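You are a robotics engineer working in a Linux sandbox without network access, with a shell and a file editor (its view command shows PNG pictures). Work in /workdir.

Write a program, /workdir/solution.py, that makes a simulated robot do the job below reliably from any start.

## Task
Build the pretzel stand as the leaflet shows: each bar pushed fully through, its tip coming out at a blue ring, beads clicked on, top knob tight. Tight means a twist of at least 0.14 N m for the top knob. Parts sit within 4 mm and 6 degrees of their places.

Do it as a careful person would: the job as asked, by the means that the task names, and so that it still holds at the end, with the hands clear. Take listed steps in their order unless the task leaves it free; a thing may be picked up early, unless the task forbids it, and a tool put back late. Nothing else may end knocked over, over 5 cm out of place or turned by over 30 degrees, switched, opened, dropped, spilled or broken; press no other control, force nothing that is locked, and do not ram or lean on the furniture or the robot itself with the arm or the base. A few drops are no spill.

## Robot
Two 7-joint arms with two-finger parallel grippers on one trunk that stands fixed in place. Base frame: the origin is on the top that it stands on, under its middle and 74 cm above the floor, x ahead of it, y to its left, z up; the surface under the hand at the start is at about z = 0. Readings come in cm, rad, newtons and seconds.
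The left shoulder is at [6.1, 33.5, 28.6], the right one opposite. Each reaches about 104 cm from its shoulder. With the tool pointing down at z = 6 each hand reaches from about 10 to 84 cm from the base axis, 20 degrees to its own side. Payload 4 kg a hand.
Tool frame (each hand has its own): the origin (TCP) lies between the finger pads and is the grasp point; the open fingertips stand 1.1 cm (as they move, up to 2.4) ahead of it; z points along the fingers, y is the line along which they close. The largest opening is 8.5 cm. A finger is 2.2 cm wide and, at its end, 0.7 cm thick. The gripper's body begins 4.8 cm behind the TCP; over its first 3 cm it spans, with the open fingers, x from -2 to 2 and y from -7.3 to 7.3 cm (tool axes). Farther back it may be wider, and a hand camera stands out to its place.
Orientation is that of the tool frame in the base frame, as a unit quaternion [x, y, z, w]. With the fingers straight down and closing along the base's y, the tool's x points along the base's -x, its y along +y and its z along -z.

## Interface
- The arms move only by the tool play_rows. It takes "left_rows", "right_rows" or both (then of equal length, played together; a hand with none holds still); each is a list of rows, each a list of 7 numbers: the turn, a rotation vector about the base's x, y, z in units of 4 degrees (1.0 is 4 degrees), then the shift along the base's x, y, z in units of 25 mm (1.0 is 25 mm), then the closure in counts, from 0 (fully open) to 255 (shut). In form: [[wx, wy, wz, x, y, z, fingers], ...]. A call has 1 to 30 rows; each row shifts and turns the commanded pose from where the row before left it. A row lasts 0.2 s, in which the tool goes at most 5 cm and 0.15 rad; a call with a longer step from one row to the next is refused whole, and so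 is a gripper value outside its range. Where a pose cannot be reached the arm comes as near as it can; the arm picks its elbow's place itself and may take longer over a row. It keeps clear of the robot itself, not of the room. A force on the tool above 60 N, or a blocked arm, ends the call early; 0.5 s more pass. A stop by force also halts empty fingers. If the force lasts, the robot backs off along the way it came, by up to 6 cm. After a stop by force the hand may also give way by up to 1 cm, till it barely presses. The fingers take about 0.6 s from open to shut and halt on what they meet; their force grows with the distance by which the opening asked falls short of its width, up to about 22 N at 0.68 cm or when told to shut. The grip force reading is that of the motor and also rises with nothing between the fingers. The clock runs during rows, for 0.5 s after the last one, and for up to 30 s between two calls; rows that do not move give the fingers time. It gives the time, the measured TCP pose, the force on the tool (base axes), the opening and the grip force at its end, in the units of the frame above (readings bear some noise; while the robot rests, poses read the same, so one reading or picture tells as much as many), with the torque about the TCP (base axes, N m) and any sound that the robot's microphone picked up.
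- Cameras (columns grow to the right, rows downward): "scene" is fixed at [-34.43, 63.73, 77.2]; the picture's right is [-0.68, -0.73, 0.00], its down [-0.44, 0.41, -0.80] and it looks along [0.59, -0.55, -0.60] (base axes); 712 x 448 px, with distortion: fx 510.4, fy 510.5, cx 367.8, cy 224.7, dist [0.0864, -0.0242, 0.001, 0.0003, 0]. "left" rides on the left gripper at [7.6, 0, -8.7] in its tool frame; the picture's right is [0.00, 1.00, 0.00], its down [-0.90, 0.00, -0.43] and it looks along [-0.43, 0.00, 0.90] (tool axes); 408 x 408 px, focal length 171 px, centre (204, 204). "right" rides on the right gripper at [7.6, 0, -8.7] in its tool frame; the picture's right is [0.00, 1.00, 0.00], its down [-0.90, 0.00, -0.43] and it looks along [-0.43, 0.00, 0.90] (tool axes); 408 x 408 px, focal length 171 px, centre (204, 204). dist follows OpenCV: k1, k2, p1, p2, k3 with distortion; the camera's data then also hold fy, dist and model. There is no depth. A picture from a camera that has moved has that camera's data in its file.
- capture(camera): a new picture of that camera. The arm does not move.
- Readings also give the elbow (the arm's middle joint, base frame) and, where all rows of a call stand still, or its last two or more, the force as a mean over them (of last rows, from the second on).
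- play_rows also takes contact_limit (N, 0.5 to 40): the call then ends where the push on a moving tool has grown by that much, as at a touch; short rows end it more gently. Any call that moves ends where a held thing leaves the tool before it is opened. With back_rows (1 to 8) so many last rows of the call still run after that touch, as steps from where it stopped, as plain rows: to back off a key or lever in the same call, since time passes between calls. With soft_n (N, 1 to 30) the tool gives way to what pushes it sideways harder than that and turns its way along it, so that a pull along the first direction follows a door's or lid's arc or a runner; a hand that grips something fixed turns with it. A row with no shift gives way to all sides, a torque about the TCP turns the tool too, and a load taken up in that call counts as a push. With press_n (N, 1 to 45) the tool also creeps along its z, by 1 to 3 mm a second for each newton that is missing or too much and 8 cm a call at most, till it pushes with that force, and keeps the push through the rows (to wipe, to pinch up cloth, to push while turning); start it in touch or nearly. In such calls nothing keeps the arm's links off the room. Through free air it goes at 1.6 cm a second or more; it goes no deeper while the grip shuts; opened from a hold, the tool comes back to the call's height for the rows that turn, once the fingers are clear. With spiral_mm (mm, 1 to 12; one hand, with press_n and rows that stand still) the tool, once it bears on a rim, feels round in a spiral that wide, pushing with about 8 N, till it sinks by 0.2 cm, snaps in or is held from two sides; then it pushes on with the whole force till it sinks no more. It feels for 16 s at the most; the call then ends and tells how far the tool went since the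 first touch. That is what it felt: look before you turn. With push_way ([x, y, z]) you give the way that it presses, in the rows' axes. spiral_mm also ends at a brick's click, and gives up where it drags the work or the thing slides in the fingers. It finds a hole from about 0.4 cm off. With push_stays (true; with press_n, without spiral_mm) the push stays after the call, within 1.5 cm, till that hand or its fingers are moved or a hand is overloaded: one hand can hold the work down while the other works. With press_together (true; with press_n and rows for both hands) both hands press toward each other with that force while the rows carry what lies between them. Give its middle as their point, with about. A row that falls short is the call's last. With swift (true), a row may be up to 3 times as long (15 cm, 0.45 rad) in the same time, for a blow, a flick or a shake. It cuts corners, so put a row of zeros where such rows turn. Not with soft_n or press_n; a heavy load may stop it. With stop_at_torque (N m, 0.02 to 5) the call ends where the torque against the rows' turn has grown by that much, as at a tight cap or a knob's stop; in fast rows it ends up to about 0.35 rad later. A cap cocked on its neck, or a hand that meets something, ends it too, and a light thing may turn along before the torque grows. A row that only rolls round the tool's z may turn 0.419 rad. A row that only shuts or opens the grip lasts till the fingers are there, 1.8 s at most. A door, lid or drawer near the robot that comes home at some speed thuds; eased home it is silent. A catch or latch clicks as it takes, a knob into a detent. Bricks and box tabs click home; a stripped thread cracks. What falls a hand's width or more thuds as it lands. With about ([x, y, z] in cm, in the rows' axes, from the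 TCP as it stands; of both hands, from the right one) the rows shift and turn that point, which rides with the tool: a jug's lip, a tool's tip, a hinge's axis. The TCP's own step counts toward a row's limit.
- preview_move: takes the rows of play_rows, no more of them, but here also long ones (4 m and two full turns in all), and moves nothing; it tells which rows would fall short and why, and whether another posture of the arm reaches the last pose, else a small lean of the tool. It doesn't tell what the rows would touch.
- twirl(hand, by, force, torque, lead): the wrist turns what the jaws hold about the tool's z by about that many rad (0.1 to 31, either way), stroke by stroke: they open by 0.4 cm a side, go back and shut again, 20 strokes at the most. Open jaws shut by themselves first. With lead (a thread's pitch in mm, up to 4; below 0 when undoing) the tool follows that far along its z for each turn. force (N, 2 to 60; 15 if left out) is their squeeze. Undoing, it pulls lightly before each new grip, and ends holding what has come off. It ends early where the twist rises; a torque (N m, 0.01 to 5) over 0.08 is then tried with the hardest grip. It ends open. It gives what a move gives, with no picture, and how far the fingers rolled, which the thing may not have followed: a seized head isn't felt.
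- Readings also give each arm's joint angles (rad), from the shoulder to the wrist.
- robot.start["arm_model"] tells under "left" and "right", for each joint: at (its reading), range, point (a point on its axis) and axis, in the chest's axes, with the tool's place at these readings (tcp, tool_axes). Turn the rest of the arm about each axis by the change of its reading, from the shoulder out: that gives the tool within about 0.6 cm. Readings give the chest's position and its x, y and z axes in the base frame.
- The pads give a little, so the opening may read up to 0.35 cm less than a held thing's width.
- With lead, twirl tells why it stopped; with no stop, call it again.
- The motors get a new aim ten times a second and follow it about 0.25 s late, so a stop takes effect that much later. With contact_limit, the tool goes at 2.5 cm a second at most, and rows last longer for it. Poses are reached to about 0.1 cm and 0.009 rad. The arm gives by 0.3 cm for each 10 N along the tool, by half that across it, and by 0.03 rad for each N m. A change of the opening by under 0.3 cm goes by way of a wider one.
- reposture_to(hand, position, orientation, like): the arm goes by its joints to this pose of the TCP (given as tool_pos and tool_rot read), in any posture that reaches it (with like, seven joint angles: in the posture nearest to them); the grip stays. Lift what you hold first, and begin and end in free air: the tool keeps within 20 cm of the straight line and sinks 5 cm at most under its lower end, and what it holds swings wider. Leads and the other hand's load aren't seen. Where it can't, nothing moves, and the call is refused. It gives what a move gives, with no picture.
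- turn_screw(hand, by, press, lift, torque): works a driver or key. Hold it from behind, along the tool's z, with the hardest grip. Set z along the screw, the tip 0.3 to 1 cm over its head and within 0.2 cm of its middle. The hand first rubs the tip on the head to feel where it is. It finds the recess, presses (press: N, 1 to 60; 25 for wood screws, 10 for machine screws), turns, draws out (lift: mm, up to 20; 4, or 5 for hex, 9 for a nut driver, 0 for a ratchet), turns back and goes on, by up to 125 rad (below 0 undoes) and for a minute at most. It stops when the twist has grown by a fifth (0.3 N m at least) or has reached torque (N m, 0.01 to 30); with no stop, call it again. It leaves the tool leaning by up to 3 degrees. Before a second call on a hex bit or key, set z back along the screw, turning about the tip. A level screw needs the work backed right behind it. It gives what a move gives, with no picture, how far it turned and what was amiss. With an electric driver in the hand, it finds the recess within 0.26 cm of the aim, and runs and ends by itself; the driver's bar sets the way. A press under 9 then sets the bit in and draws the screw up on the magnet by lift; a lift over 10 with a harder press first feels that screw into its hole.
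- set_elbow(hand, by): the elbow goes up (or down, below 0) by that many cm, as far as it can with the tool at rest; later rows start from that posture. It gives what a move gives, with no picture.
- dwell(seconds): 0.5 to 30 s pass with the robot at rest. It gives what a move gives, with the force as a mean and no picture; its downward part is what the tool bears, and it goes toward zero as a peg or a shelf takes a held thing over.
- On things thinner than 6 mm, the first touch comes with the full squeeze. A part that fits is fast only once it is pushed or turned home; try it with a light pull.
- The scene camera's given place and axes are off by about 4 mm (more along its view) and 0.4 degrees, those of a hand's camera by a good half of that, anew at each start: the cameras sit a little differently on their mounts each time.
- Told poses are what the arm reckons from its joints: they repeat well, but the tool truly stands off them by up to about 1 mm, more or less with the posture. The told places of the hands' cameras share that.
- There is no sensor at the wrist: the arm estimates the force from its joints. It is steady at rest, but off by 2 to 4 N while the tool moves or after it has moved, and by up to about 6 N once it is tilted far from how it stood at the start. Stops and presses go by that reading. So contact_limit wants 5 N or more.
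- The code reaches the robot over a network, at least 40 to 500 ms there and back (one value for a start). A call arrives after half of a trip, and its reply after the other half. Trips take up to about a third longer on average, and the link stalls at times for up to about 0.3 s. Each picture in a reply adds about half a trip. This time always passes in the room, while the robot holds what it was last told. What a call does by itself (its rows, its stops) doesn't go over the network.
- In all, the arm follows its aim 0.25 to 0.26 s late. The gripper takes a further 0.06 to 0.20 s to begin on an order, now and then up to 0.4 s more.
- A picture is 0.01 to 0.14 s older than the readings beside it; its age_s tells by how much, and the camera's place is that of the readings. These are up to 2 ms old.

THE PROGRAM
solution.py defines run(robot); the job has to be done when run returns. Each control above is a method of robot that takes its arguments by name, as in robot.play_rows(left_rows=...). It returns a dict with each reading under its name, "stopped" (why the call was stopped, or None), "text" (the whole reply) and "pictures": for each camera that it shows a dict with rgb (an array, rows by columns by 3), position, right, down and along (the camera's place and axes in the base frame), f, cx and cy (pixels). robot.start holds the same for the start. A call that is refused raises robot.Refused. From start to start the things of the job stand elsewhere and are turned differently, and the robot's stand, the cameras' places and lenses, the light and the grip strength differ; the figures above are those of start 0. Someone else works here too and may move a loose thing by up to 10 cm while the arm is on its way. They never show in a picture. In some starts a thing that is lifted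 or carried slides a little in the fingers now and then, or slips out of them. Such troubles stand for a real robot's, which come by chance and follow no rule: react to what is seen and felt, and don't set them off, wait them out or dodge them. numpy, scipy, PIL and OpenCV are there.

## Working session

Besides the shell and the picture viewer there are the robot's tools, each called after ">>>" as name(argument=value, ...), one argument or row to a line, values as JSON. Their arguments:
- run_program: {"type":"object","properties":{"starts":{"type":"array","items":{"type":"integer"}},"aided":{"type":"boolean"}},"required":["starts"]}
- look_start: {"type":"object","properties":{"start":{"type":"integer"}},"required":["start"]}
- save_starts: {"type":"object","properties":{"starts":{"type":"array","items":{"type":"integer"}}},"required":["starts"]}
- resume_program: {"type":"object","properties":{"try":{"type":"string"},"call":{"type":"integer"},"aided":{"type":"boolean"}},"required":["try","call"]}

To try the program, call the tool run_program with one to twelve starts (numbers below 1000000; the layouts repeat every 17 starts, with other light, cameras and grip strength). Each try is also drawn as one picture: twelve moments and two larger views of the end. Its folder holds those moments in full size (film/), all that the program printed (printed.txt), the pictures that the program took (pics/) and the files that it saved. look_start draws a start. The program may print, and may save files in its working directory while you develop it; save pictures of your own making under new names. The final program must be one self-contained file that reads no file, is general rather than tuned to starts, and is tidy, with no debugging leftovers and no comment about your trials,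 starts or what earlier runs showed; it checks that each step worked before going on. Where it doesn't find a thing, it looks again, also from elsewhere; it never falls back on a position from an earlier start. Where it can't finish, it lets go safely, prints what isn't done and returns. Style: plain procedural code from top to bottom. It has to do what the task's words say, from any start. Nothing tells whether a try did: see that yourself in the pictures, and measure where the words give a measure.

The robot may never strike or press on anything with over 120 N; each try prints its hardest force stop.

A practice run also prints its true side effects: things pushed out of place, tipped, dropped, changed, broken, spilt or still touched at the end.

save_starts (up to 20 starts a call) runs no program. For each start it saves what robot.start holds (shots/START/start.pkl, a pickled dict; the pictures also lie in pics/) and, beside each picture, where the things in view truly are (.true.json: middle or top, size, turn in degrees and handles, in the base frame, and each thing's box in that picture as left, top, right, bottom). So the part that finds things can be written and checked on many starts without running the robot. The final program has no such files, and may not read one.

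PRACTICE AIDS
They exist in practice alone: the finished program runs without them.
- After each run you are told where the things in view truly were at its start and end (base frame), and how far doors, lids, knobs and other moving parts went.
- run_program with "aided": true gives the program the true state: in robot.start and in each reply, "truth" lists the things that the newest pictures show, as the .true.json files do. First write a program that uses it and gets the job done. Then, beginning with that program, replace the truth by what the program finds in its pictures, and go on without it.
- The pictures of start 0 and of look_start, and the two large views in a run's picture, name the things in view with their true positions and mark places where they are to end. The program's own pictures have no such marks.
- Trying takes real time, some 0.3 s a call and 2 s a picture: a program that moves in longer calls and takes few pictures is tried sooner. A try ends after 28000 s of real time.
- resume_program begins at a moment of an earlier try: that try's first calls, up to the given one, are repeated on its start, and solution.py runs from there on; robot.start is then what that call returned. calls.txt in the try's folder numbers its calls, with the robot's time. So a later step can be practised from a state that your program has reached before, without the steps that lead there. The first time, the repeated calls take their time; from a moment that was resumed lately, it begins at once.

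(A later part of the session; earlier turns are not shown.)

```bash
cd /workdir && ls && cat core.py
```

```text
__pycache__
arm.py
core.py
dbg.py
e1.py
e2.py
e3.py
e3lib.py
e4.py
e5.py
e6.py
e7.py
e8.py
exp.py
lib0.py
mk.sh
pics
runs
shots
solution.py
st.py
start0
state_.py
tmp
"""Builds the pretzel stand: post into the foot, four bars with their beads, then the top knob.

Lengths are in cm, angles in degrees unless they are joint angles. A pose is a 4 x 4 matrix.
"""
from types import SimpleNamespace as Record

import cv2
import numpy as np
from scipy.spatial.transform import Rotation

X, Y, Z = np.eye(3)
HANDS = ("left", "right")


# ---------------------------------------------------------------- geometry

def unit(v):
    return np.asarray(v, float) / np.linalg.norm(v)


def shift(*v):
    pose = np.eye(4)
    pose[:3, 3] = np.hstack(v)
    return pose


def turn(axis, degrees):
    pose = np.eye(4)
    pose[:3, :3] = Rotation.from_rotvec(unit(axis) * np.radians(degrees)).as_matrix()
    return pose


def frame(origin, z, x):
    """The pose at origin whose z axis is z and whose x axis comes nearest to x."""
    z = unit(z)
    x = unit(x - z * np.dot(x, z))
    pose = shift(origin)
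    pose[:3, :3] = np.column_stack([x, np.cross(z, x), z])
    return pose


def nudge(step):
    """The pose change for three shifts and a rotation vector in rad."""
    pose = shift(step[:3])
    pose[:3, :3] = Rotation.from_rotvec(step[3:]).as_matrix()
    return pose


def inverse(pose):
    return np.linalg.inv(pose)


def apply(pose, points):
    return np.asarray(points, float) @ pose[:3, :3].T + pose[:3, 3]


def gap(a, b):
    """The shift and the rotation vector (rad) that lead from pose a to pose b, in base axes."""
    return b[:3, 3] - a[:3, 3], Rotation.from_matrix(b[:3, :3] @ a[:3, :3].T).as_rotvec()


def heading(v):
    return np.degrees(np.arctan2(v[1], v[0]))


def level(degrees):
    return turn(Z, degrees)[:3, 0]


# ---------------------------------------------------------------- the parts, as sets of convex pieces

def box(xs, ys, zs):
    return np.array([[x, y, z] for x in xs for y in ys for z in zs], float)


def lathe(*profile, sides=32):
    """The corners of a turned piece about z, from (z, radius) pairs."""
    angles = np.arange(sides) * 2 * np.pi / sides
    return np.array([[r * np.cos(a), r * np.sin(a), z] for z, r in profile for a in angles])


def ovoid(radius, half_length):
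    return lathe(*[(half_length * np.sin(a), radius * np.cos(a)) for a in np.linspace(-1.4, 1.4, 11)])


def piece(colour, corners, facing=None):
    """A convex solid, or with facing a flat mark that is seen from that side only."""
    return Record(colour=colour, corners=corners, facing=facing)


HOLE_HEIGHTS = (10.5, 14.5, 18.5, 22.5)
ENTRY_SIDES = (0, -90, 180, 90)


def entry(k):
    """The plain mouth of hole k in the post's frame, with z leading in and x up."""
    out = level(ENTRY_SIDES[k])
    return frame(1.5 * out + HOLE_HEIGHTS[k] * Z, -out, Z)


def hole_marks():
    marks = []
    for k in range(4):
        way = entry(k)[:3, 2]
        marks.append(piece("dark", apply(entry(k), lathe((0.15, 0.55))), -way))
        marks.append(piece("blue", apply(entry(k), lathe((3.0, 1.28))), way))
        marks.append(piece("wood", apply(entry(k), lathe((3.0, 0.72))), way))
    return marks


SHAPES = {
    "foot": [piece("wood", lathe((0, 6.3), (-0.47, 7.27), (-0.83, 7.46), (-1.26, 7.5), sides=64)),
             piece("dark", box((-1.03, 1.03), (-1.03, 1.03), (-0.13,)), Z)],
    "post": [piece("wood", box((-1.5, 1.5), (-1.5, 1.5), (0, 25))),
             piece("wood", box((-1, 1), (-1, 1), (-2.2, 0))),
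             piece("wood", lathe((25, 0.3), (25.9, 0.3)))] + hole_marks(),
    "bar": [piece("wood", lathe((0, 0.5), (10.5, 0.5))), piece("wood", lathe((10.5, 0.32), (11.5, 0.32))),
            piece("wood", lathe((-7.5, 0.75), (0, 0.75))), piece("wood", ovoid(1.14, 1.23) - 8.42 * Z)],
    "bead": [piece("blue", lathe((-1.05, 0.73), (-0.53, 1.05), (0.03, 1.12), (0.6, 0.96), (1.05, 0.45))),
             piece("dark", lathe((-0.9, 0.37)), -Z)],
    "knob": [piece("brown", lathe((-1.8, 1.22), (-1.4, 1.53), (-0.8, 1.69), (-0.1, 1.65), (0.6, 1.45), (1.3, 0.95), (1.8, 0.2)))],
}


# ---------------------------------------------------------------- fitting shapes to pictures

TINTS = {"wood": (1, 0, -1), "brown": (1, 0, -1), "blue": (-1, 0, 1), "dark": (-0.6, -0.4, 0), "finger": (-0.3, -0.4, -0.3)}


def project(view, points):
    local = apply(inverse(view.pose), points)
    return view.centre + view.focal * local[:, :2] / np.maximum(local[:, 2:], 0.5), local[:, 2]


def sample(image, pixels):
    pixels = pixels.astype(np.float32)
    return cv2.remap(image, pixels[..., 0], pixels[..., 1], cv2.INTER_LINEAR, borderMode=cv2.BORDER_REPLICATE)


def outline(view, part, pose):
    """The outline of one piece in a picture: its polygon, and points along it with their outward normals."""
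    corners = apply(pose, part.corners)
    pixels, depth = project(view, corners)
    if part.facing is not None and pose[:3, :3] @ part.facing @ unit(view.pose[:3, 3] - corners.mean(0)) < 0.25:
        return None
    if depth.max() < 1:
        return None
    ring = cv2.convexHull(pixels.astype(np.float32), returnPoints=False)[:, 0]
    ring = np.append(ring, ring[0])
    sides = np.diff(pixels[ring], axis=0)
    lengths = np.maximum(np.linalg.norm(sides, axis=1), 1e-6)
    normals = np.column_stack([sides[:, 1], -sides[:, 0]]) / lengths[:, None]
    run = np.append(0, np.cumsum(lengths))
    at = np.arange(0.5, run[-1], max(1.5, run[-1] / 400))
    side = np.searchsorted(run, at) - 1
    points = np.column_stack([np.interp(at, run, column) for column in corners[ring].T])
    return Record(part=part, corners=pixels[ring[:-1]], sides=normals, near=depth.min(), points=points, normals=normals[side])


def covers(shape, pixels, margin):
    return (pixels @ shape.sides.T - (shape.corners * shape.sides).sum(1)).max(1) < margin


def find_edges(view, colour, pixels, normals, reach):
    """How far along each normal the picture steps out of this colour, and how strongly."""
    steps = np.arange(-reach - 1.5, reach + 1.6, 0.5)
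    profile = sample(view.rgb, pixels[:, None] + steps[:, None] * normals[:, None]) @ TINTS[colour]
    fall = profile[:, :-4] - profile[:, 4:]
    steps = steps[2:-2]
    peaks = (fall[:, 1:-1] >= fall[:, :-2]) & (fall[:, 1:-1] >= fall[:, 2:])
    score = peaks * fall[:, 1:-1] * np.exp(-0.5 * (steps[1:-1] / reach) ** 2)
    rows, best = np.arange(len(pixels)), score.argmax(1) + 1
    before, peak, after = (fall[rows, best + k] for k in (-1, 0, 1))
    offset = steps[best] + np.clip(0.25 * (after - before) / np.maximum(2 * peak - before - after, 1e-3), -0.5, 0.5)
    return offset, np.where(score.max(1) > 0, peak, 0)


def measure(view, things, reach):
    """For every piece in sight: its thing, outline points, their pull in space, and the edges found there."""
    shapes = [(thing, outline(view, part, thing.pose)) for thing in things for part in thing.shape]
    shapes = [(thing, shape) for thing, shape in shapes if shape]
    for thing, shape in shapes:
        pixels, depth = project(view, shape.points)
        shown = (depth > 2) & (pixels > 3).all(1) & (pixels < np.array(view.rgb.shape[1::-1]) - 4).all(1)
        shown &= sample(view.covered, pixels[None])[0] < 0.5
        for owner, other in shapes:
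            if other is shape or other.part.facing is not None or (owner is thing and shape.part.facing is not None):
                continue
            behind = other.near > depth if other.part.colour != shape.part.colour else np.zeros(len(depth), bool)
            shown &= behind | ~covers(other, pixels + shape.normals, 0.8)
        if shown.any():
            pixels, depth, normals = pixels[shown], depth[shown], shape.normals[shown]
            offset, strength = find_edges(view, shape.part.colour, pixels, normals, reach)
            slope = np.column_stack([normals * view.focal, -((pixels - view.centre) * normals).sum(1)]) / depth[:, None]
            yield Record(thing=thing, part=shape.part, points=shape.points[shown], pixels=pixels, normals=normals,
                         pull=slope @ view.pose[:3, :3].T, offset=offset, strength=strength)


def leverage(pose, points, pull):
    """How the offsets change with a small shift and turn of a body, in its own axes."""
    local = pull @ pose[:3, :3]
    return np.hstack([local, np.cross(apply(inverse(pose), points), local)])


def fit(views, things, mounts=(), reaches=(6, 4, 3, 2, 2, 1.5, 1.5)):
    """Moves things (and camera mounts) till their outlines lie on the pictures' edges.

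    Each body's doubt holds how far it may be off in its own six ways (cm, degrees). Each thing gets a match,
    the share of its outline that the pictures confirm, and the number of points that this rests on.
    """
    bodies = [body for body in [*things, *mounts] if np.any(body.doubt)]
    slot = {id(body): slice(6 * k, 6 * k + 6) for k, body in enumerate(bodies)}
    doubt = np.hstack([np.asarray(body.doubt, float) * np.repeat([1, np.pi / 180], 3) for body in bodies] + [[]])
    prior = 1 / np.maximum(doubt, 1e-6) ** 2
    moved = np.zeros(len(prior))
    for reach in reaches:
        rows, edges = [], []
        for view in views:
            view.pose = view.base @ view.mount.pose
            for edge in measure(view, things, reach):
                row = np.zeros((len(edge.offset), len(prior)))
                if id(edge.thing) in slot:
                    row[:, slot[id(edge.thing)]] = leverage(edge.thing.pose, edge.points, edge.pull)
                if id(view.mount) in slot:
                    row[:, slot[id(view.mount)]] = -leverage(view.pose, edge.points, edge.pull)
                rows.append(row)
                edges.append(edge)
        if not edges:
            break
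        rows, offset = np.vstack(rows), np.hstack([edge.offset for edge in edges])
        trust = np.clip(np.hstack([edge.strength for edge in edges]) / 25 - 0.2, 0, 1)
        step = np.zeros(len(prior))
        for width in (reach, reach / 2, reach / 3):
            weight = trust / (1 + ((offset - rows @ step) / width) ** 2) ** 2
            step = np.linalg.solve(rows.T * weight @ rows + np.diag(prior), rows.T @ (weight * offset) - prior * moved)
        moved += step
        for body in bodies:
            body.pose = body.pose @ nudge(step[slot[id(body)]])
    for thing in things:
        good = [(edge.strength > 8) & (abs(edge.offset) < 1) for edge in edges if edge.thing is thing]
        thing.seen = sum(len(g) for g in good)
        thing.match = sum(g.sum() for g in good) / max(thing.seen, 1)
    for view in views:
        view.pose = view.base @ view.mount.pose
```

```bash
cd /workdir && cat arm.py
```

```text
# ---------------------------------------------------------------- the robot's state

state = Record()
FIXED = (0, 0, 0, 0, 0, 0)
MOUNT = frame([7.6, 0, -8.7], [-0.43, 0, 0.9028], Y)
SHUT = 255


class Trouble(Exception):
    """A step did not work out."""


def other(hand):
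    return HANDS[hand == "left"]


def call(name, **arguments):
    reply = getattr(state.robot, name)(**arguments)
    if "left_tool_pos" in reply:
        state.reading = reply
        for hand, load in state.load.items():
            if load:
                load.pose = tool(hand) @ load.in_hand
    return reply


def read(hand, name):
    return np.array(state.reading[f"{hand}_{name}"], float)


def tool(hand):
    pose = shift(read(hand, "tool_pos"))
    pose[:3, :3] = Rotation.from_quat(read(hand, "tool_rot")).as_matrix()
    return pose


def fingertip(opening):
    """How far the fingertips stand ahead of the TCP."""
    return np.sqrt(33.05 - (opening / 2 - 0.55) ** 2) - 3.3


# ---------------------------------------------------------------- reach and clearance

def kinematics(hand, postures):
    """The joints' points and axes and the tool's pose, for each posture."""
    arm, chest = state.arms[hand], state.chest
    pose = np.tile(np.eye(4), (len(postures), 1, 1))
    points, axes = [], []
    for point, axis, angle in zip(arm["point"] + chest, np.array(arm["axis"]), (postures - arm["at"]).T):
        points.append(pose[:, :3, :3] @ point + pose[:, :3, 3])
        axes.append(pose[:, :3, :3] @ axis)
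        joint = np.tile(np.eye(4), (len(postures), 1, 1))
        joint[:, :3, :3] = Rotation.from_rotvec(np.outer(angle, unit(axis))).as_matrix()
        joint[:, :3, 3] = point - joint[:, :3, :3] @ point
        pose = pose @ joint
    x, _, z = np.array(arm["tool_axes"])
    return np.stack(points, 1), np.stack(axes, 1), pose @ frame(arm["tcp"] + chest, z, x)


def solve(hand, goals, postures, rounds):
    """Postures that reach the goals, found from the given ones with the upper arm's roll kept; and which do."""
    for _ in range(rounds):
        points, axes, pose = kinematics(hand, postures)
        miss = np.hstack([(goals[:, :3, 3] - pose[:, :3, 3]) / 30,
                          Rotation.from_matrix(goals[:, :3, :3] @ pose[:, :3, :3].transpose(0, 2, 1)).as_rotvec()])
        effect = np.concatenate([np.cross(axes, pose[:, None, :3, 3] - points) / 30, axes], 2)
        effect[:, 2] = 0
        step = (effect @ np.linalg.solve(effect.transpose(0, 2, 1) @ effect + 1e-3 * np.eye(6), miss[..., None]))[..., 0]
        postures = postures + step * np.minimum(1, 0.5 / (abs(step).max(1, keepdims=True) + 1e-9))
    return postures, np.linalg.norm(miss, axis=1) < 0.005


def first_postures(hand, goals):
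    """Elbow-up postures for the goals: several elbow swings, with the wrist either way over."""
    swings = np.array([0, 0.45, -0.45, 0.9, -0.9, 1.35, -1.35])
    owner = np.repeat(np.arange(len(goals)), len(swings))
    arm = state.arms[hand]
    wrist = apply_all(goals[owner], np.array([[0, 0, -31.0]]))[:, 0] - arm["point"][0]
    seeds = np.tile([0, 0.5, 0, 1.6, 0, 1.0, 0], (len(owner), 1))
    seeds[:, 0] = np.arctan2(wrist[:, 1], wrist[:, 0]) * arm["axis"][0][2]
    seeds[:, 2] = np.tile(swings, len(goals))
    postures, reached = solve(hand, goals[owner], seeds, 22)
    postures, owner = postures[reached], owner[reached]
    flipped = postures * [1, 1, 1, 1, 1, -1, 1] + np.pi * np.array([0, 0, 0, 0, 1, 0, 1])
    return (np.vstack([postures, flipped]) + np.pi) % (2 * np.pi) - np.pi, np.tile(owner, 2)


def apply_all(poses, points):
    return points @ poses[:, :3, :3].transpose(0, 2, 1) + poses[:, None, :3, 3]


def chain_of_balls(a, b, radius, count):
    return np.column_stack([np.linspace(a, b, count), np.full(count, radius)])


def placed(pose, balls):
    return np.column_stack([apply(pose, balls[:, :3]), balls[:, 3]])


def hand_balls(opening):
    half, tip = opening / 2, fingertip(opening)
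    sided = np.array([[0, half + 0.35, tip - 1, 1.0], [0, half + 1.4, tip - 4.3, 1.7], [0, 4.3, -6.3, 2.3], [5.5, 2.6, -15.5, 2.4]])
    return np.vstack([sided, sided * [1, -1, 1, 1], [[0, 0, -7, 2.3], [-4.3, 0, -10, 2.3], [8.2, 0, -9.9, 1.9], [0, 0, -12.5, 4.2]],
                      chain_of_balls(-17 * Z, -27 * Z, 4.3, 3)])


def arm_balls(hand, postures, opening, load=None):
    """The arm as balls (centres for each posture, radii): upper arm and forearm first, then the hand and its load."""
    points, _, pose = kinematics(hand, postures)
    links = [points[:, a, None] + np.linspace(start, 1, 6)[:, None] * (points[:, b] - points[:, a])[:, None]
             for a, b, start in ((1, 3, 0.15), (3, 5, 0.17))]
    balls = hand_balls(opening)
    if load:
        balls = np.vstack([balls, placed(load.in_hand, BALLS[load.kind])])
    return np.concatenate([*links, apply_all(pose, balls[:, :3])], 1), np.hstack([np.full(6, 5.8), np.full(6, 5.2), balls[:, 3]])


BALLS = {
    "foot": np.array([[*(radius * level(a) - 1.5 * Z), 1.9] for radius, step in ((5.7, 24), (2.7, 60)) for a in range(0, 360, step)]),
    "post": chain_of_balls(-0.7 * Z, 24.2 * Z, 1.9, 13),
    "bar": np.vstack([chain_of_balls(0.7 * Z, 11 * Z, 0.6, 9), chain_of_balls(-0.6 * Z, -7 * Z, 0.8, 6), [[0, 0, -8.55, 1.15]]]),
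    "bead": np.array([[0, 0, 0, 1.15]]),
    "knob": np.array([[0, 0, 0, 1.8]]),
}
TRUNK = np.vstack([[[0, 0, 2, 5.5], [4, 0, 10, 4.5], [-5, 0, 10, 4.5]], chain_of_balls(14 * Z, 100 * Z, 3.0, 22)])
ROOM = np.array([[-30, -66, 0], [67, 85, 95]])


def shoulders():
    return np.vstack([chain_of_balls([*state.arms[hand]["point"][0][:2], 2], state.arms[hand]["point"][1] + state.chest, 5.5, 7)
                      for hand in HANDS] + [[[*(state.arms[hand]["point"][1] + state.chest), 7]] for hand in HANDS])


def obstacles(hand, ignore=()):
    """All that this hand must keep off, as balls. The other arm counts with some room to spare."""
    skipped = [id(thing) for thing in [*ignore, *state.load.values()]]
    balls = [placed(thing.pose, BALLS[thing.kind]) for thing in state.things if id(thing) not in skipped]
    rival = other(hand)
    centres, radii = arm_balls(rival, read(rival, "joint angles")[None], read(rival, "opening"),
                               None if any(thing is state.load[rival] for thing in ignore) else state.load[rival])
    return np.vstack([*balls, state.scenery, TRUNK, np.column_stack([centres[0], radii + np.clip(radii - 2, 0, 1.5)])])


def distances(centres, radii, balls):
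    squares = (centres ** 2).sum(-1)[..., None] - 2 * centres @ balls[:, :3].T + (balls[:, :3] ** 2).sum(1)
    return (np.sqrt(np.maximum(squares, 0)) - balls[:, 3]).min(-1) - radii


def clearance(hand, postures, balls, opening, load=None):
    """The least free space round the arm, for each posture."""
    centres, radii = arm_balls(hand, postures, opening, load)
    room = np.minimum(centres - ROOM[0], ROOM[1] - centres).min(-1) - radii + 0.2 * (radii < 1.2)
    upper_arm = np.linalg.norm(centres[:, 12:, None] - centres[:, None, :4], axis=-1).min(-1) - radii[12:] - 6.5
    return np.hstack([room, distances(centres, radii, balls), distances(centres[:, 8:], radii[8:], shoulders()), upper_arm]).min(1)


def within_limits(hand, postures):
    low, high = np.array(state.arms[hand]["range"]).T
    margin = np.array([0.2, 0.2, 0.2, 0.08, 0.2, 0.1, 0.2])
    return ((postures > low + margin) & (postures < high - margin)).all(1) & (postures[:, 3] > 0.3)


def rank(hand, options, opening=None, ignore=(), load=None):
    """Sorts out the options that the arm can follow, best first.

    An option has a cost and a course of poses. The arm travels to the first one, which must stand clear of
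    everything, and goes straight through the others, where it may meet the things to ignore.
    """
    opening = read(hand, "opening") if opening is None else opening
    load = load or state.load[hand]
    courses = np.array([option.course for option in options])
    first, owner = first_postures(hand, courses[:, 0])
    postures, free, near = first, np.full(len(first), np.inf), obstacles(hand, ignore)
    for k in range(courses.shape[1]):
        keep = within_limits(hand, postures)
        if k and len(owner):
            postures, reached = solve(hand, courses[owner, k], postures, 8)
            keep = reached & within_limits(hand, postures)
        first, owner, postures, free = first[keep], owner[keep], postures[keep], free[keep]
        if not len(owner):
            return []
        free = np.minimum(free, clearance(hand, postures, near, opening) if k
                          else clearance(hand, postures, obstacles(hand), opening, load) - 0.3)
        first, owner, postures, free = first[free > 0], owner[free > 0], postures[free > 0], free[free > 0]
    cost = (np.array([option.cost for option in options])[owner] + 0.6 * abs(first[:, 2]) + 0.5 * (first[:, 5] < 0)
            + 0.15 * abs(first - read(hand, "joint angles")).sum(1) - 0.3 * np.minimum(free, 3))
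    return [Record(**vars(options[owner[k]]), posture=first[k]) for k in np.argsort(cost)]


def between(postures, step):
    """The postures along a path through these, at most step (rad) apart."""
    legs = [np.linspace(a, b, int(abs(b - a).max() / step) + 2)[1:] for a, b in zip(postures, postures[1:])]
    return np.vstack(legs)


def find_way(hand, goal):
    """A free path of postures to this one, or None."""
    start, balls, opening, load = read(hand, "joint angles"), obstacles(hand), read(hand, "opening"), state.load[hand]
    ends = np.array([start, goal])
    at_ends = clearance(hand, ends, balls, opening, load)
    count = 500
    shares = np.sort(state.random.uniform(-0.1, 1.1, (count, 2, 1)), axis=1)
    spread = np.linspace(0.05, 1, count)[:, None, None] * [0.6, 0.5, 0.4, 0.5, 0.6, 0.6, 0.7]
    vias = start + shares * (goal - start) + spread * (state.random.normal(size=(count, 2, 7)) - [0, 0.8, 0, 0, 0, 0, 0])
    for path in [ends] + [np.array([start, *pair, goal]) for pair in vias if within_limits(hand, pair).all()]:
        for step in (0.3, 0.03):
            postures = between(path, step)
            wanted = np.minimum(2.5, (at_ends - 0.1 + 4 * abs(postures[:, None] - ends).max(2)).min(1))
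            if (clearance(hand, postures, balls, opening, load) < wanted).any():
                break
        else:
            return path
    return None


# ---------------------------------------------------------------- moving

PARKED = np.array([0, -0.35, 0, 1.9, 0, 0.5, 0])


def travel(hand, goal, pose=None):
    """Takes the arm through free air to a posture. Tells whether it got there."""
    path = find_way(hand, goal)
    if path is None:
        return False
    legs = between(path, 1.0)
    poses = kinematics(hand, legs)[2]
    poses[-1] = poses[-1] if pose is None else pose
    for posture, pose in zip(legs, poses):
        try:
            reply = call("reposture_to", hand=hand, position=pose[:3, 3].tolist(), like=posture.tolist(),
                         orientation=Rotation.from_matrix(pose[:3, :3]).as_quat().tolist())
        except state.robot.Refused:
            return False
        check_load(hand)
        if reply["stopped"] or abs(read(hand, "joint angles") - posture).max() > 0.6:
            return False
    return True


def go(hand, options, **details):
    """Takes the arm to the start of the best option that it can follow, and returns that option."""
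    for option in rank(hand, options, **details)[:6]:
        if travel(hand, option.posture, option.course[0]):
            return option
    raise Trouble(f"the {hand} arm finds no way to its place")


def park(hand):
    if abs(read(hand, "joint angles") - PARKED).max() > 0.2 and not any(travel(hand, PARKED) for _ in range(3)):
        raise Trouble(f"the {hand} arm cannot get out of the way")


def play(hand, rows, **options):
    reply = call("play_rows", **{f"{hand}_rows": [[*map(float, row), state.closure[hand]] for row in rows]}, **options)
    check_load(hand)
    return reply


def glide(hand, goal, pace=2.0, **options):
    """A straight move of the tool, at most pace cm a row. Tells whether it went through without a stop."""
    way, twist = gap(tool(hand), goal)
    count = int(np.ceil(max(np.linalg.norm(way) / pace, np.linalg.norm(twist) / 0.08, 1)))
    row = np.hstack([np.degrees(twist) / 4, way / 2.5]) / count
    return not any(play(hand, [row] * min(30, count - k), **options)["stopped"] for k in range(0, count, 30))


def settle(hand, goal):
    """Brings the tool as exactly to a near pose as its joints' friction lets it."""
    for _ in range(4):
        glide(hand, goal, 1.0)
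        way, twist = gap(tool(hand), goal)
        if np.linalg.norm(way) < 0.06 and np.linalg.norm(twist) < 0.006:
            break


def stay(hand, rows=2, **options):
    return play(hand, np.zeros((rows, 6)), **options)


def open_to(hand, width):
    state.load[hand] = None
    state.closure[hand] = int(np.clip(round((8.5 - width) * 30), 0, SHUT))
    stay(hand, 1)


def shut(hand):
    state.closure[hand] = SHUT
    stay(hand, 1)
    return float(read(hand, "opening"))


def check_load(hand):
    load = state.load[hand]
    if load and read(hand, "opening") < load.width - 0.6:
        state.load[hand] = None
        raise Trouble(f"the {load.kind} slipped out of the {hand} hand")


def look(hand):
    """A picture from a hand's camera, placed by the tool's pose and the camera's mount."""
    picture = call("capture", camera=hand)["pictures"][hand]
    view = Record(hand=hand, rgb=picture["rgb"].astype(np.float32), base=tool(hand) @ MOUNT, mount=state.mount[hand],
                  centre=np.array([picture["cx"], picture["cy"]]) - 0.5, focal=picture["f"])
    view.pose = view.base @ view.mount.pose
    view.covered = np.zeros(view.rgb.shape[:2], np.float32)
    view.covered[280:] = 1
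    for owner in HANDS:
        for corners in finger_boxes(read(owner, "opening")):
            pixels, depth = project(view, apply(tool(owner), corners))
            if depth.min() > 1:
                cv2.fillConvexPoly(view.covered, cv2.convexHull(np.round(pixels).astype(np.int32)), 1)
    view.covered = cv2.dilate(view.covered, np.ones((3, 3)))
    return view


def finger_boxes(opening):
    half, tip = opening / 2, fingertip(opening)
    for side in (1, -1):
        yield box((-1.1, 1.1), (side * half, side * (half + 0.7)), (tip - 3.75, tip))
        yield box((-1.4, 1.4), (side * (half + 0.7), side * (half + 1.4)), (tip - 6, tip - 1))
        yield box((-2, 2), (side * (half + 0.2), side * 6.5), (-9, tip - 4))


def begin(robot):
    state.robot, state.reading = robot, robot.start
    state.arms, state.chest = robot.start["arm_model"], np.array(robot.start["chest position"])
    state.closure = {hand: 0 for hand in HANDS}
    state.load = {hand: None for hand in HANDS}
    state.mount = {hand: Record(pose=np.eye(4), doubt=[0.3] * 6) for hand in HANDS}
    state.things, state.scenery = [], np.zeros((0, 4))
    state.random = np.random.default_rng(0)


def new_thing(kind, pose):
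    return Record(kind=kind, shape=SHAPES[kind], pose=pose, doubt=FIXED, match=0, seen=0)
```

```bash
cd /workdir && cat dbg.py mk.sh st.py e3lib.py && cat tmp/off.py tmp/truth.py tmp/c.py
```

```text
# ---- debugging hooks (practice only)
import pickle, time, sys
np.set_printoptions(precision=2,suppress=True,linewidth=200)
DBG=Record(n=0,k=0,t0=time.time())
def log(*a): print(DBG.n,*a,file=open('log.txt','a'))
_call=call
def call(name,**kw):
    try: r=_call(name,**kw)
    except state.robot.Refused as e:
        DBG.n+=1; log('REFUSED',name,e,{k:np.round(v,2).tolist() if isinstance(v,list) else v for k,v in kw.items() if 'rows' not in k}); raise
    DBG.n+=1
    ex={k:v for k,v in r.items() if not (k.startswith(('left','right','chest','pictures')) or k in('t','text','truth','taken')) and v}
    h=kw.get('hand') or ('left' if 'left_rows' in kw else 'right')
    if name!='capture':
        print(DBG.n,sys._getframe(1).f_code.co_name,name,h[0],r['t'],r[h+'_tool_pos'],'F',r[h+'_force'],'T',r[h+'_torque'],'op',r[h+'_opening'],'q',np.round(r[h+'_joint angles'],2).tolist(),{k:v for k,v in kw.items() if k not in('left_rows','right_rows','hand','position','orientation','like')} or '',ex or '',file=open('calls.log','a'))
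    if ex: log('  !',name,h,ex)
    return r
def rep(h,tag=''):
    r=state.reading; log(tag,h[0],r[h+'_tool_pos'],'F',r[h+'_force'],'T',r[h+'_torque'],'op',r[h+'_opening'])
_look=look
def look(hand):
    v=_look(hand); v.n=DBG.n
    d=dict(vars(v)); d['rgb']=v.rgb.astype(np.uint8); d['covered']=v.covered.astype(np.uint8); d['reading']={k:x for k,x in state.reading.items() if k not in('pictures','text')}
    pickle.dump(d,open(f'v{v.n:04d}.pkl','wb')); return v
def draw(view,things,name,s=2):
    im=cv2.resize(np.clip(view.rgb[...,::-1],0,255).astype(np.uint8),None,fx=s,fy=s,interpolation=cv2.INTER_CUBIC)
    for e in measure(view,things,1.5):
        for p,o,st in zip(e.pixels,e.offset,e.strength):
            cv2.circle(im,tuple(np.round((p+.5)*s-.5).astype(int)),1 if s>2 else 0,(0,255,0) if st>8 and abs(o)<1 else (0,0,255),-1)
    cv2.imwrite(name+'.png',im)
def show(t,tag=''): log(tag,t.kind,t.pose[:3,3],'z',np.round(t.pose[:3,2],3).tolist(),'hx',round(heading(t.pose[:3,0]),1),'m',round(t.match,2),t.seen)
def save_state(tag=None):
    d={k:v for k,v in vars(state).items() if k not in('robot','reading')}
    pickle.dump(d,open(f'state{DBG.n:04d}.pkl','wb')); log('STATE',tag or '')
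def load_state(robot,path):
    import base64,zlib
    vars(state).update(pickle.loads(zlib.decompress(base64.b64decode(path[1])))); state.robot,state.reading=robot,robot.start
    DBG.n=path[0]
    for t in state.things: t.shape=SHAPES[t.kind]
#!/bin/bash
cd /workdir; cat "$@" > solution.py; python3 -m py_compile solution.py && echo built
import sys,base64,zlib
p=sys.argv[1]
open('/workdir/state_.py','w').write(f"\nSTATE=({int(p[-8:-4])},{base64.b64encode(zlib.compress(open(p,'rb').read())).decode()!r})\n")

def leaf_balls(c,yaw):
    T=shift(*c,0)@turn(Z,yaw+90)
    return placed(T,np.array([[-9.6+(z-2)*0.55+2.2,y,z,3.0] for y in np.linspace(-19,19,11) for z in np.linspace(2,25,7)]))
def setup0(robot):
    begin(robot)
    state.mount['left'].pose=nudge(np.r_[-0.082,-0.161,0.15,np.radians([0.205,0.143,0.103])])
    state.mount['right'].pose=nudge(np.r_[-0.052,0.164,0.298,np.radians([0.182,-0.121,-0.047])])
    for m in state.mount.values(): m.doubt=FIXED
    state.foot=new_thing('foot',frame([17.8,-1.75,3],Z,level(-72)))
    a=level(-69.14)
    state.post=new_thing('post',frame(np.array([47.07,-15.54,1.5])-11.85*a,a,Z))
    b=level(-87)
    state.bars=[new_thing('bar',frame(np.array([x,y,2.0])-0.95*b,b,Z)) for x,y in ((36.1,26),(30.9,25.8),(25.7,25.5),(20.7,25.3))]
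    state.beads=[new_thing('bead',shift(x,y,1.05)) for x,y in ((31.1,-10.7),(20.5,-30.7),(12.7,-24.9),(14.6,-34.6))]
    state.knob=new_thing('knob',shift(35.6,-31.7,1.8))
    state.things=[state.foot,state.post,*state.bars,*state.beads,state.knob]
    state.scenery=leaf_balls((56.2,36.7),-91)
def camera_at(place,target,up=Z):
    return frame(place,np.asarray(target)-place,np.cross(np.asarray(target)-place,up))@inverse(MOUNT)
def watch(hand,target,azimuths,elevations,dist=(18,22)):
    opts=[Record(cost=0.3*i+0.3*j+0.3*k+0.2*m,course=[camera_at(target+d*(np.cos(np.radians(e))*level(a)+np.sin(np.radians(e))*Z),target,up)]) for i,a in enumerate(azimuths) for j,e in enumerate(elevations) for k,d in enumerate(dist) for m,up in enumerate((Z,-Z))]
    go(hand,opts); return look(hand)
def refit(t,views,doubt,others=(),name=None):
    t.doubt=doubt; fit(views,[t,*others]); t.doubt=FIXED; show(t,name or '')
    if name:
        for i,v in enumerate(views): draw(v,[t,*others],f'{name}_{i}')
def hold(hand,t):
    t.width=shut(hand); t.in_hand=inverse(tool(hand))@t.pose; state.load[hand]=t; rep(hand,'grip '+t.kind)
def regrip(hand): t=state.load[hand]; t.in_hand=inverse(tool(hand))@t.pose
def carry_to(hand,pose): return pose@inverse(state.load[hand].in_hand)
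def spin(to):
    post,foot=state.post,state.foot; h='right'
    by=(to-heading(post.pose[:3,0])+180)%360-180
    opts=[]
    for a in (0,90,180,270):
      for b in (by,by-360*np.sign(by)):
        G=frame([0,0,24.5],-Z,level(a))
        opts.append(Record(cost=abs(b)/90,G=G,b=b,course=[post.pose@G@shift(0,0,-6)]+[post.pose@turn(Z,b*k/4)@G for k in range(5)]))
    o=go(h,opts,ignore=[post],opening=6); open_to(h,6)
    P=frame([*post.pose[:2,3],3],Z,post.pose[:3,0])
    glide(h,P@o.G@shift(0,0,-1)); settle(h,P@o.G); shut(h); rep(h,'top')
    for k in (1,2,3): glide(h,P@turn(Z,o.b*k/3)@o.G)
    settle(h,P@turn(Z,o.b)@o.G); rep(h,'spun')
    post.pose=P@turn(Z,o.b); foot.pose=post.pose.copy()
    open_to(h,6); glide(h,tool(h)@shift(0,0,-6))
GB=frame([1.2,0,-3.7],[-1,0,1],[1,0,1])
def bead_grip(t,az):
    s,u={0:(1.57,0),30:(1.8,.47),45:(1.8,.52)}[t]
    z=np.array([np.sin(np.radians(t)),0,-np.cos(np.radians(t))]); x=np.array([z[2],0,-z[0]])
    return turn(Z,az)@frame(-s*z-u*x,z,x)
def truths(r,name): return [t for t in (r.get('truth') or []) if name in t['name']] if not isinstance(r.get('truth'),dict) else [t for t in r['truth']['things'] if name in t['name']]
def fetch_bead(bead,t=45,h='right'):
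    o=go(h,[Record(cost=0,G=bead_grip(t,a),course=[bead.pose@bead_grip(t,a)@shift(0,0,-6),bead.pose@bead_grip(t,a)]) for a in range(0,360,30)],ignore=[bead],opening=4)
    open_to(h,4); refit(bead,[look(h)],[.5,.5,0,0,0,0])
    glide(h,bead.pose@o.G@shift(0,0,-1.5)); settle(h,bead.pose@o.G); hold(h,bead)
    glide(h,shift(0,0,6)@tool(h)); refit(bead,[look(h)],[.1,.1,.1,0,0,0]); regrip(h); log(bead.in_hand[:3,3])
import pickle,glob,sys,json
exec(open('/workdir/core.py').read()); exec(open('/workdir/arm.py').read())
np.set_printoptions(precision=2,suppress=True,linewidth=200)
M0={'left':nudge(np.r_[-0.082,-0.161,0.15,np.radians([0.205,0.143,0.103])]),'right':nudge(np.r_[-0.052,0.164,0.298,np.radians([0.182,-0.121,-0.047])])}
def lv(p):
    d=pickle.load(open(p,'rb')); v=Record(**d) if isinstance(d,dict) else d
    v.rgb=v.rgb.astype(np.float32); v.covered=v.covered.astype(np.float32); v.pose=v.base@v.mount.pose; return v
def zoom(v,centre,half,size=700,lines=(),things=()):
    p,d=project(v,[centre]); r=half*v.focal/d[0]; s=size/(2*r); o=p[0]-r
    A=np.array([[s,0,-s*o[0]],[0,s,-s*o[1]]]); im=cv2.warpAffine(np.clip(v.rgb[...,::-1],0,255).astype(np.uint8),A,(size,size),flags=cv2.INTER_CUBIC)
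    for L in lines:
        for q in (project(v,L)[0]-o)*s: cv2.circle(im,tuple(np.round(q).astype(int)),1,(0,255,0),-1)
    if things:
      for e in measure(v,things,1.5):
        for q,of,st in zip((e.pixels-o)*s,e.offset,e.strength): cv2.circle(im,tuple(np.round(q).astype(int)),1,(0,255,0) if st>8 and abs(of)<1 else (0,0,255),-1)
    return im
def grid(ims,cols,name='/workdir/tmp/a.png'):
    ims=list(ims)
    while len(ims)%cols: ims.append(np.zeros_like(ims[0]))
    cv2.imwrite(name,np.vstack([np.hstack(ims[i:i+cols]) for i in range(0,len(ims),cols)]))
def old(p,hand=None):
    d=pickle.load(open(p,'rb'))
    return d
def shapefit(vs,make,p0,pose0,doubt,steps=None,others=()):
    from scipy.optimize import minimize
    def cost(p,ret=False):
        t=Record(shape=make(p),pose=pose0.copy(),doubt=doubt); fit(vs,[t,*others],reaches=(3,2,1.5))
        es=[e for v in vs for e in measure(v,[t,*others],2) if e.thing is t]; o=np.hstack([e.offset for e in es]); s=np.hstack([e.strength for e in es])
        c=np.mean(np.log(1+(o[s>10]/0.3)**2))
        return (t,c,np.median(abs(o[s>10]))) if ret else c
    r=minimize(cost,p0,method='Nelder-Mead',options=dict(maxfev=150,initial_simplex=np.vstack([p0,p0+0.1*np.eye(len(p0))])))
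    t,c,m=cost(r.x,True); print(np.round(r.x,3),'pose',t.pose[:3,3],round(heading(t.pose[:3,0]),2),'cost',round(c,3),'from',round(cost(p0),3),'med',round(m,2),'match',round(t.match,2)); return t
def lv4(name,hand):
    p,_=pickle.load(open(f'/workdir/runs/004_start0/{name}.pkl','rb'))
    T=frame(p['position'],p['along'],np.array(p['right'])); cov=np.zeros((408,408),np.float32); cov[228:]=1
    v=Record(rgb=p['rgb'].astype(np.float32),base=T,mount=Record(pose=M0[hand],doubt=[0]*6),centre=np.array([203.5,203.5]),focal=p['f'],covered=cov); v.pose=v.base@v.mount.pose; return v
def offline(start=0):
    st=pickle.load(open(f'/workdir/shots/{start}/start.pkl','rb'))
    begin(Record(start=st)); state.reading=dict(st); return st
def setq(hand,q,opening=None):
    q=np.array(q,float); T=kinematics(hand,q[None])[2][0]; r=state.reading
    r[hand+'_joint angles']=q; r[hand+'_tool_pos']=T[:3,3]; r[hand+'_tool_rot']=Rotation.from_matrix(T[:3,:3]).as_quat()
    if opening is not None: r[hand+'_opening']=opening
def full_stand(x,y,h,n=4):
    P=frame([x,y,3],Z,level(h)); th=[new_thing('foot',P),new_thing('post',P)]
    for k in range(n): th+=[new_thing('bar',P@entry(k)),new_thing('bead',P@entry(k)@shift(0,0,11.5))]
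    return th
import json,glob
def truth(s):
    th={}
    for f in glob.glob(f'/workdir/shots/{s}/pics/*.true.json'):
        for t in json.load(open(f))['things']: th[(t['name'],tuple(t['centre']))]=t
    return [th[k] for k in sorted(th)]
if __name__=='__main__':
  for s in range(17):
    print(s,' '.join(f"{t['name'].split()[-1][:4]}({t['centre'][0]:.0f},{t['centre'][1]:.0f}"+(f",{t['yaw']:.0f})" if t['name'].split()[-1] in('post','rest','leaflet') else ')') for t in truth(s)))
import sys,pickle,glob; sys.path.insert(0,'.')
from core import *
np.set_printoptions(precision=3,suppress=True,linewidth=200)
MOUNT=frame([7.6,0,-8.7],[-0.43,0,0.9028],Y)
def tool(r,h):
    T=shift(r[h+'_tool_pos']); T[:3,:3]=Rotation.from_quat(r[h+'_tool_rot']).as_matrix(); return T
def cam(p):
    return frame(p['position'],p['along'],p['right'])
def draw(view,things,s=3):
    im=cv2.resize(np.clip(view.rgb[...,::-1],0,255).astype(np.uint8),None,fx=s,fy=s,interpolation=cv2.INTER_CUBIC)
    for e in measure(view,things,1.5):
        for p,o,st in zip(e.pixels,e.offset,e.strength):
            cv2.circle(im,tuple(np.round((p+.5)*s-.5).astype(int)),1 if s>2 else 0,(0,255,0) if st>8 and abs(o)<1 else (0,0,255),-1)
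    return im
if __name__=='__main__':
  for st in (0,3,9):
    s=pickle.load(open(f'runs/006_start{st}/start.pkl','rb')); t=[t for t in s['truth'] if t['name']=='square post'][0]
    for h in HANDS:
        D=[pickle.load(open(f,'rb')) for f in sorted(glob.glob(f'runs/006_start{st}/{h}??.pkl'))]
        if 0:
          for p,r in D[:12:2]:
            d,w=gap(tool(r,h)@MOUNT,cam(p)); print('  told cam - tool*mount',d,np.degrees(w))
        for mode in ("tool",):
            m=Record(pose=np.eye(4),doubt=[.3,.3,.3,.3,.3,.3])
            cov=np.zeros((408,408),np.float32); cov[228:]=1
            V=[Record(rgb=p['rgb'].astype(np.float32),base=cam(p) if mode=='cam' else tool(r,h)@MOUNT,mount=m,centre=np.array([203.5,203.5]),focal=p['f'],covered=cov) for p,r in D]
            a=level(t['yaw']); P=frame(np.array(t['centre'])-a*11.85,a,Z)
            post=Record(shape=SHAPES['post'],pose=P,doubt=[0,1,1,3,0,0])
            fit(V[:8],[post],[m],reaches=(8,8,6,4,3,2,2,1.5,1.5,1.5))
            res=[]
            for v in V:
                v.pose=v.base@m.pose
                o=np.hstack([e.offset[e.strength>15] for e in measure(v,[post],2)]); res.append(np.median(abs(o)))
            print(st,h,mode,m.pose[:3,3],np.degrees(Rotation.from_matrix(m.pose[:3,:3]).as_rotvec()),'post',apply(post.pose,[0,0,11.85]),round(heading(post.pose[:3,2]),2),round(post.match,2),np.round(res,2))
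        if st==3 and h=='right': cv2.imwrite('tmp/a.png',np.hstack([draw(V[1],[post],3)[:700],draw(V[2],[post],3)[:700,:600]]))
```

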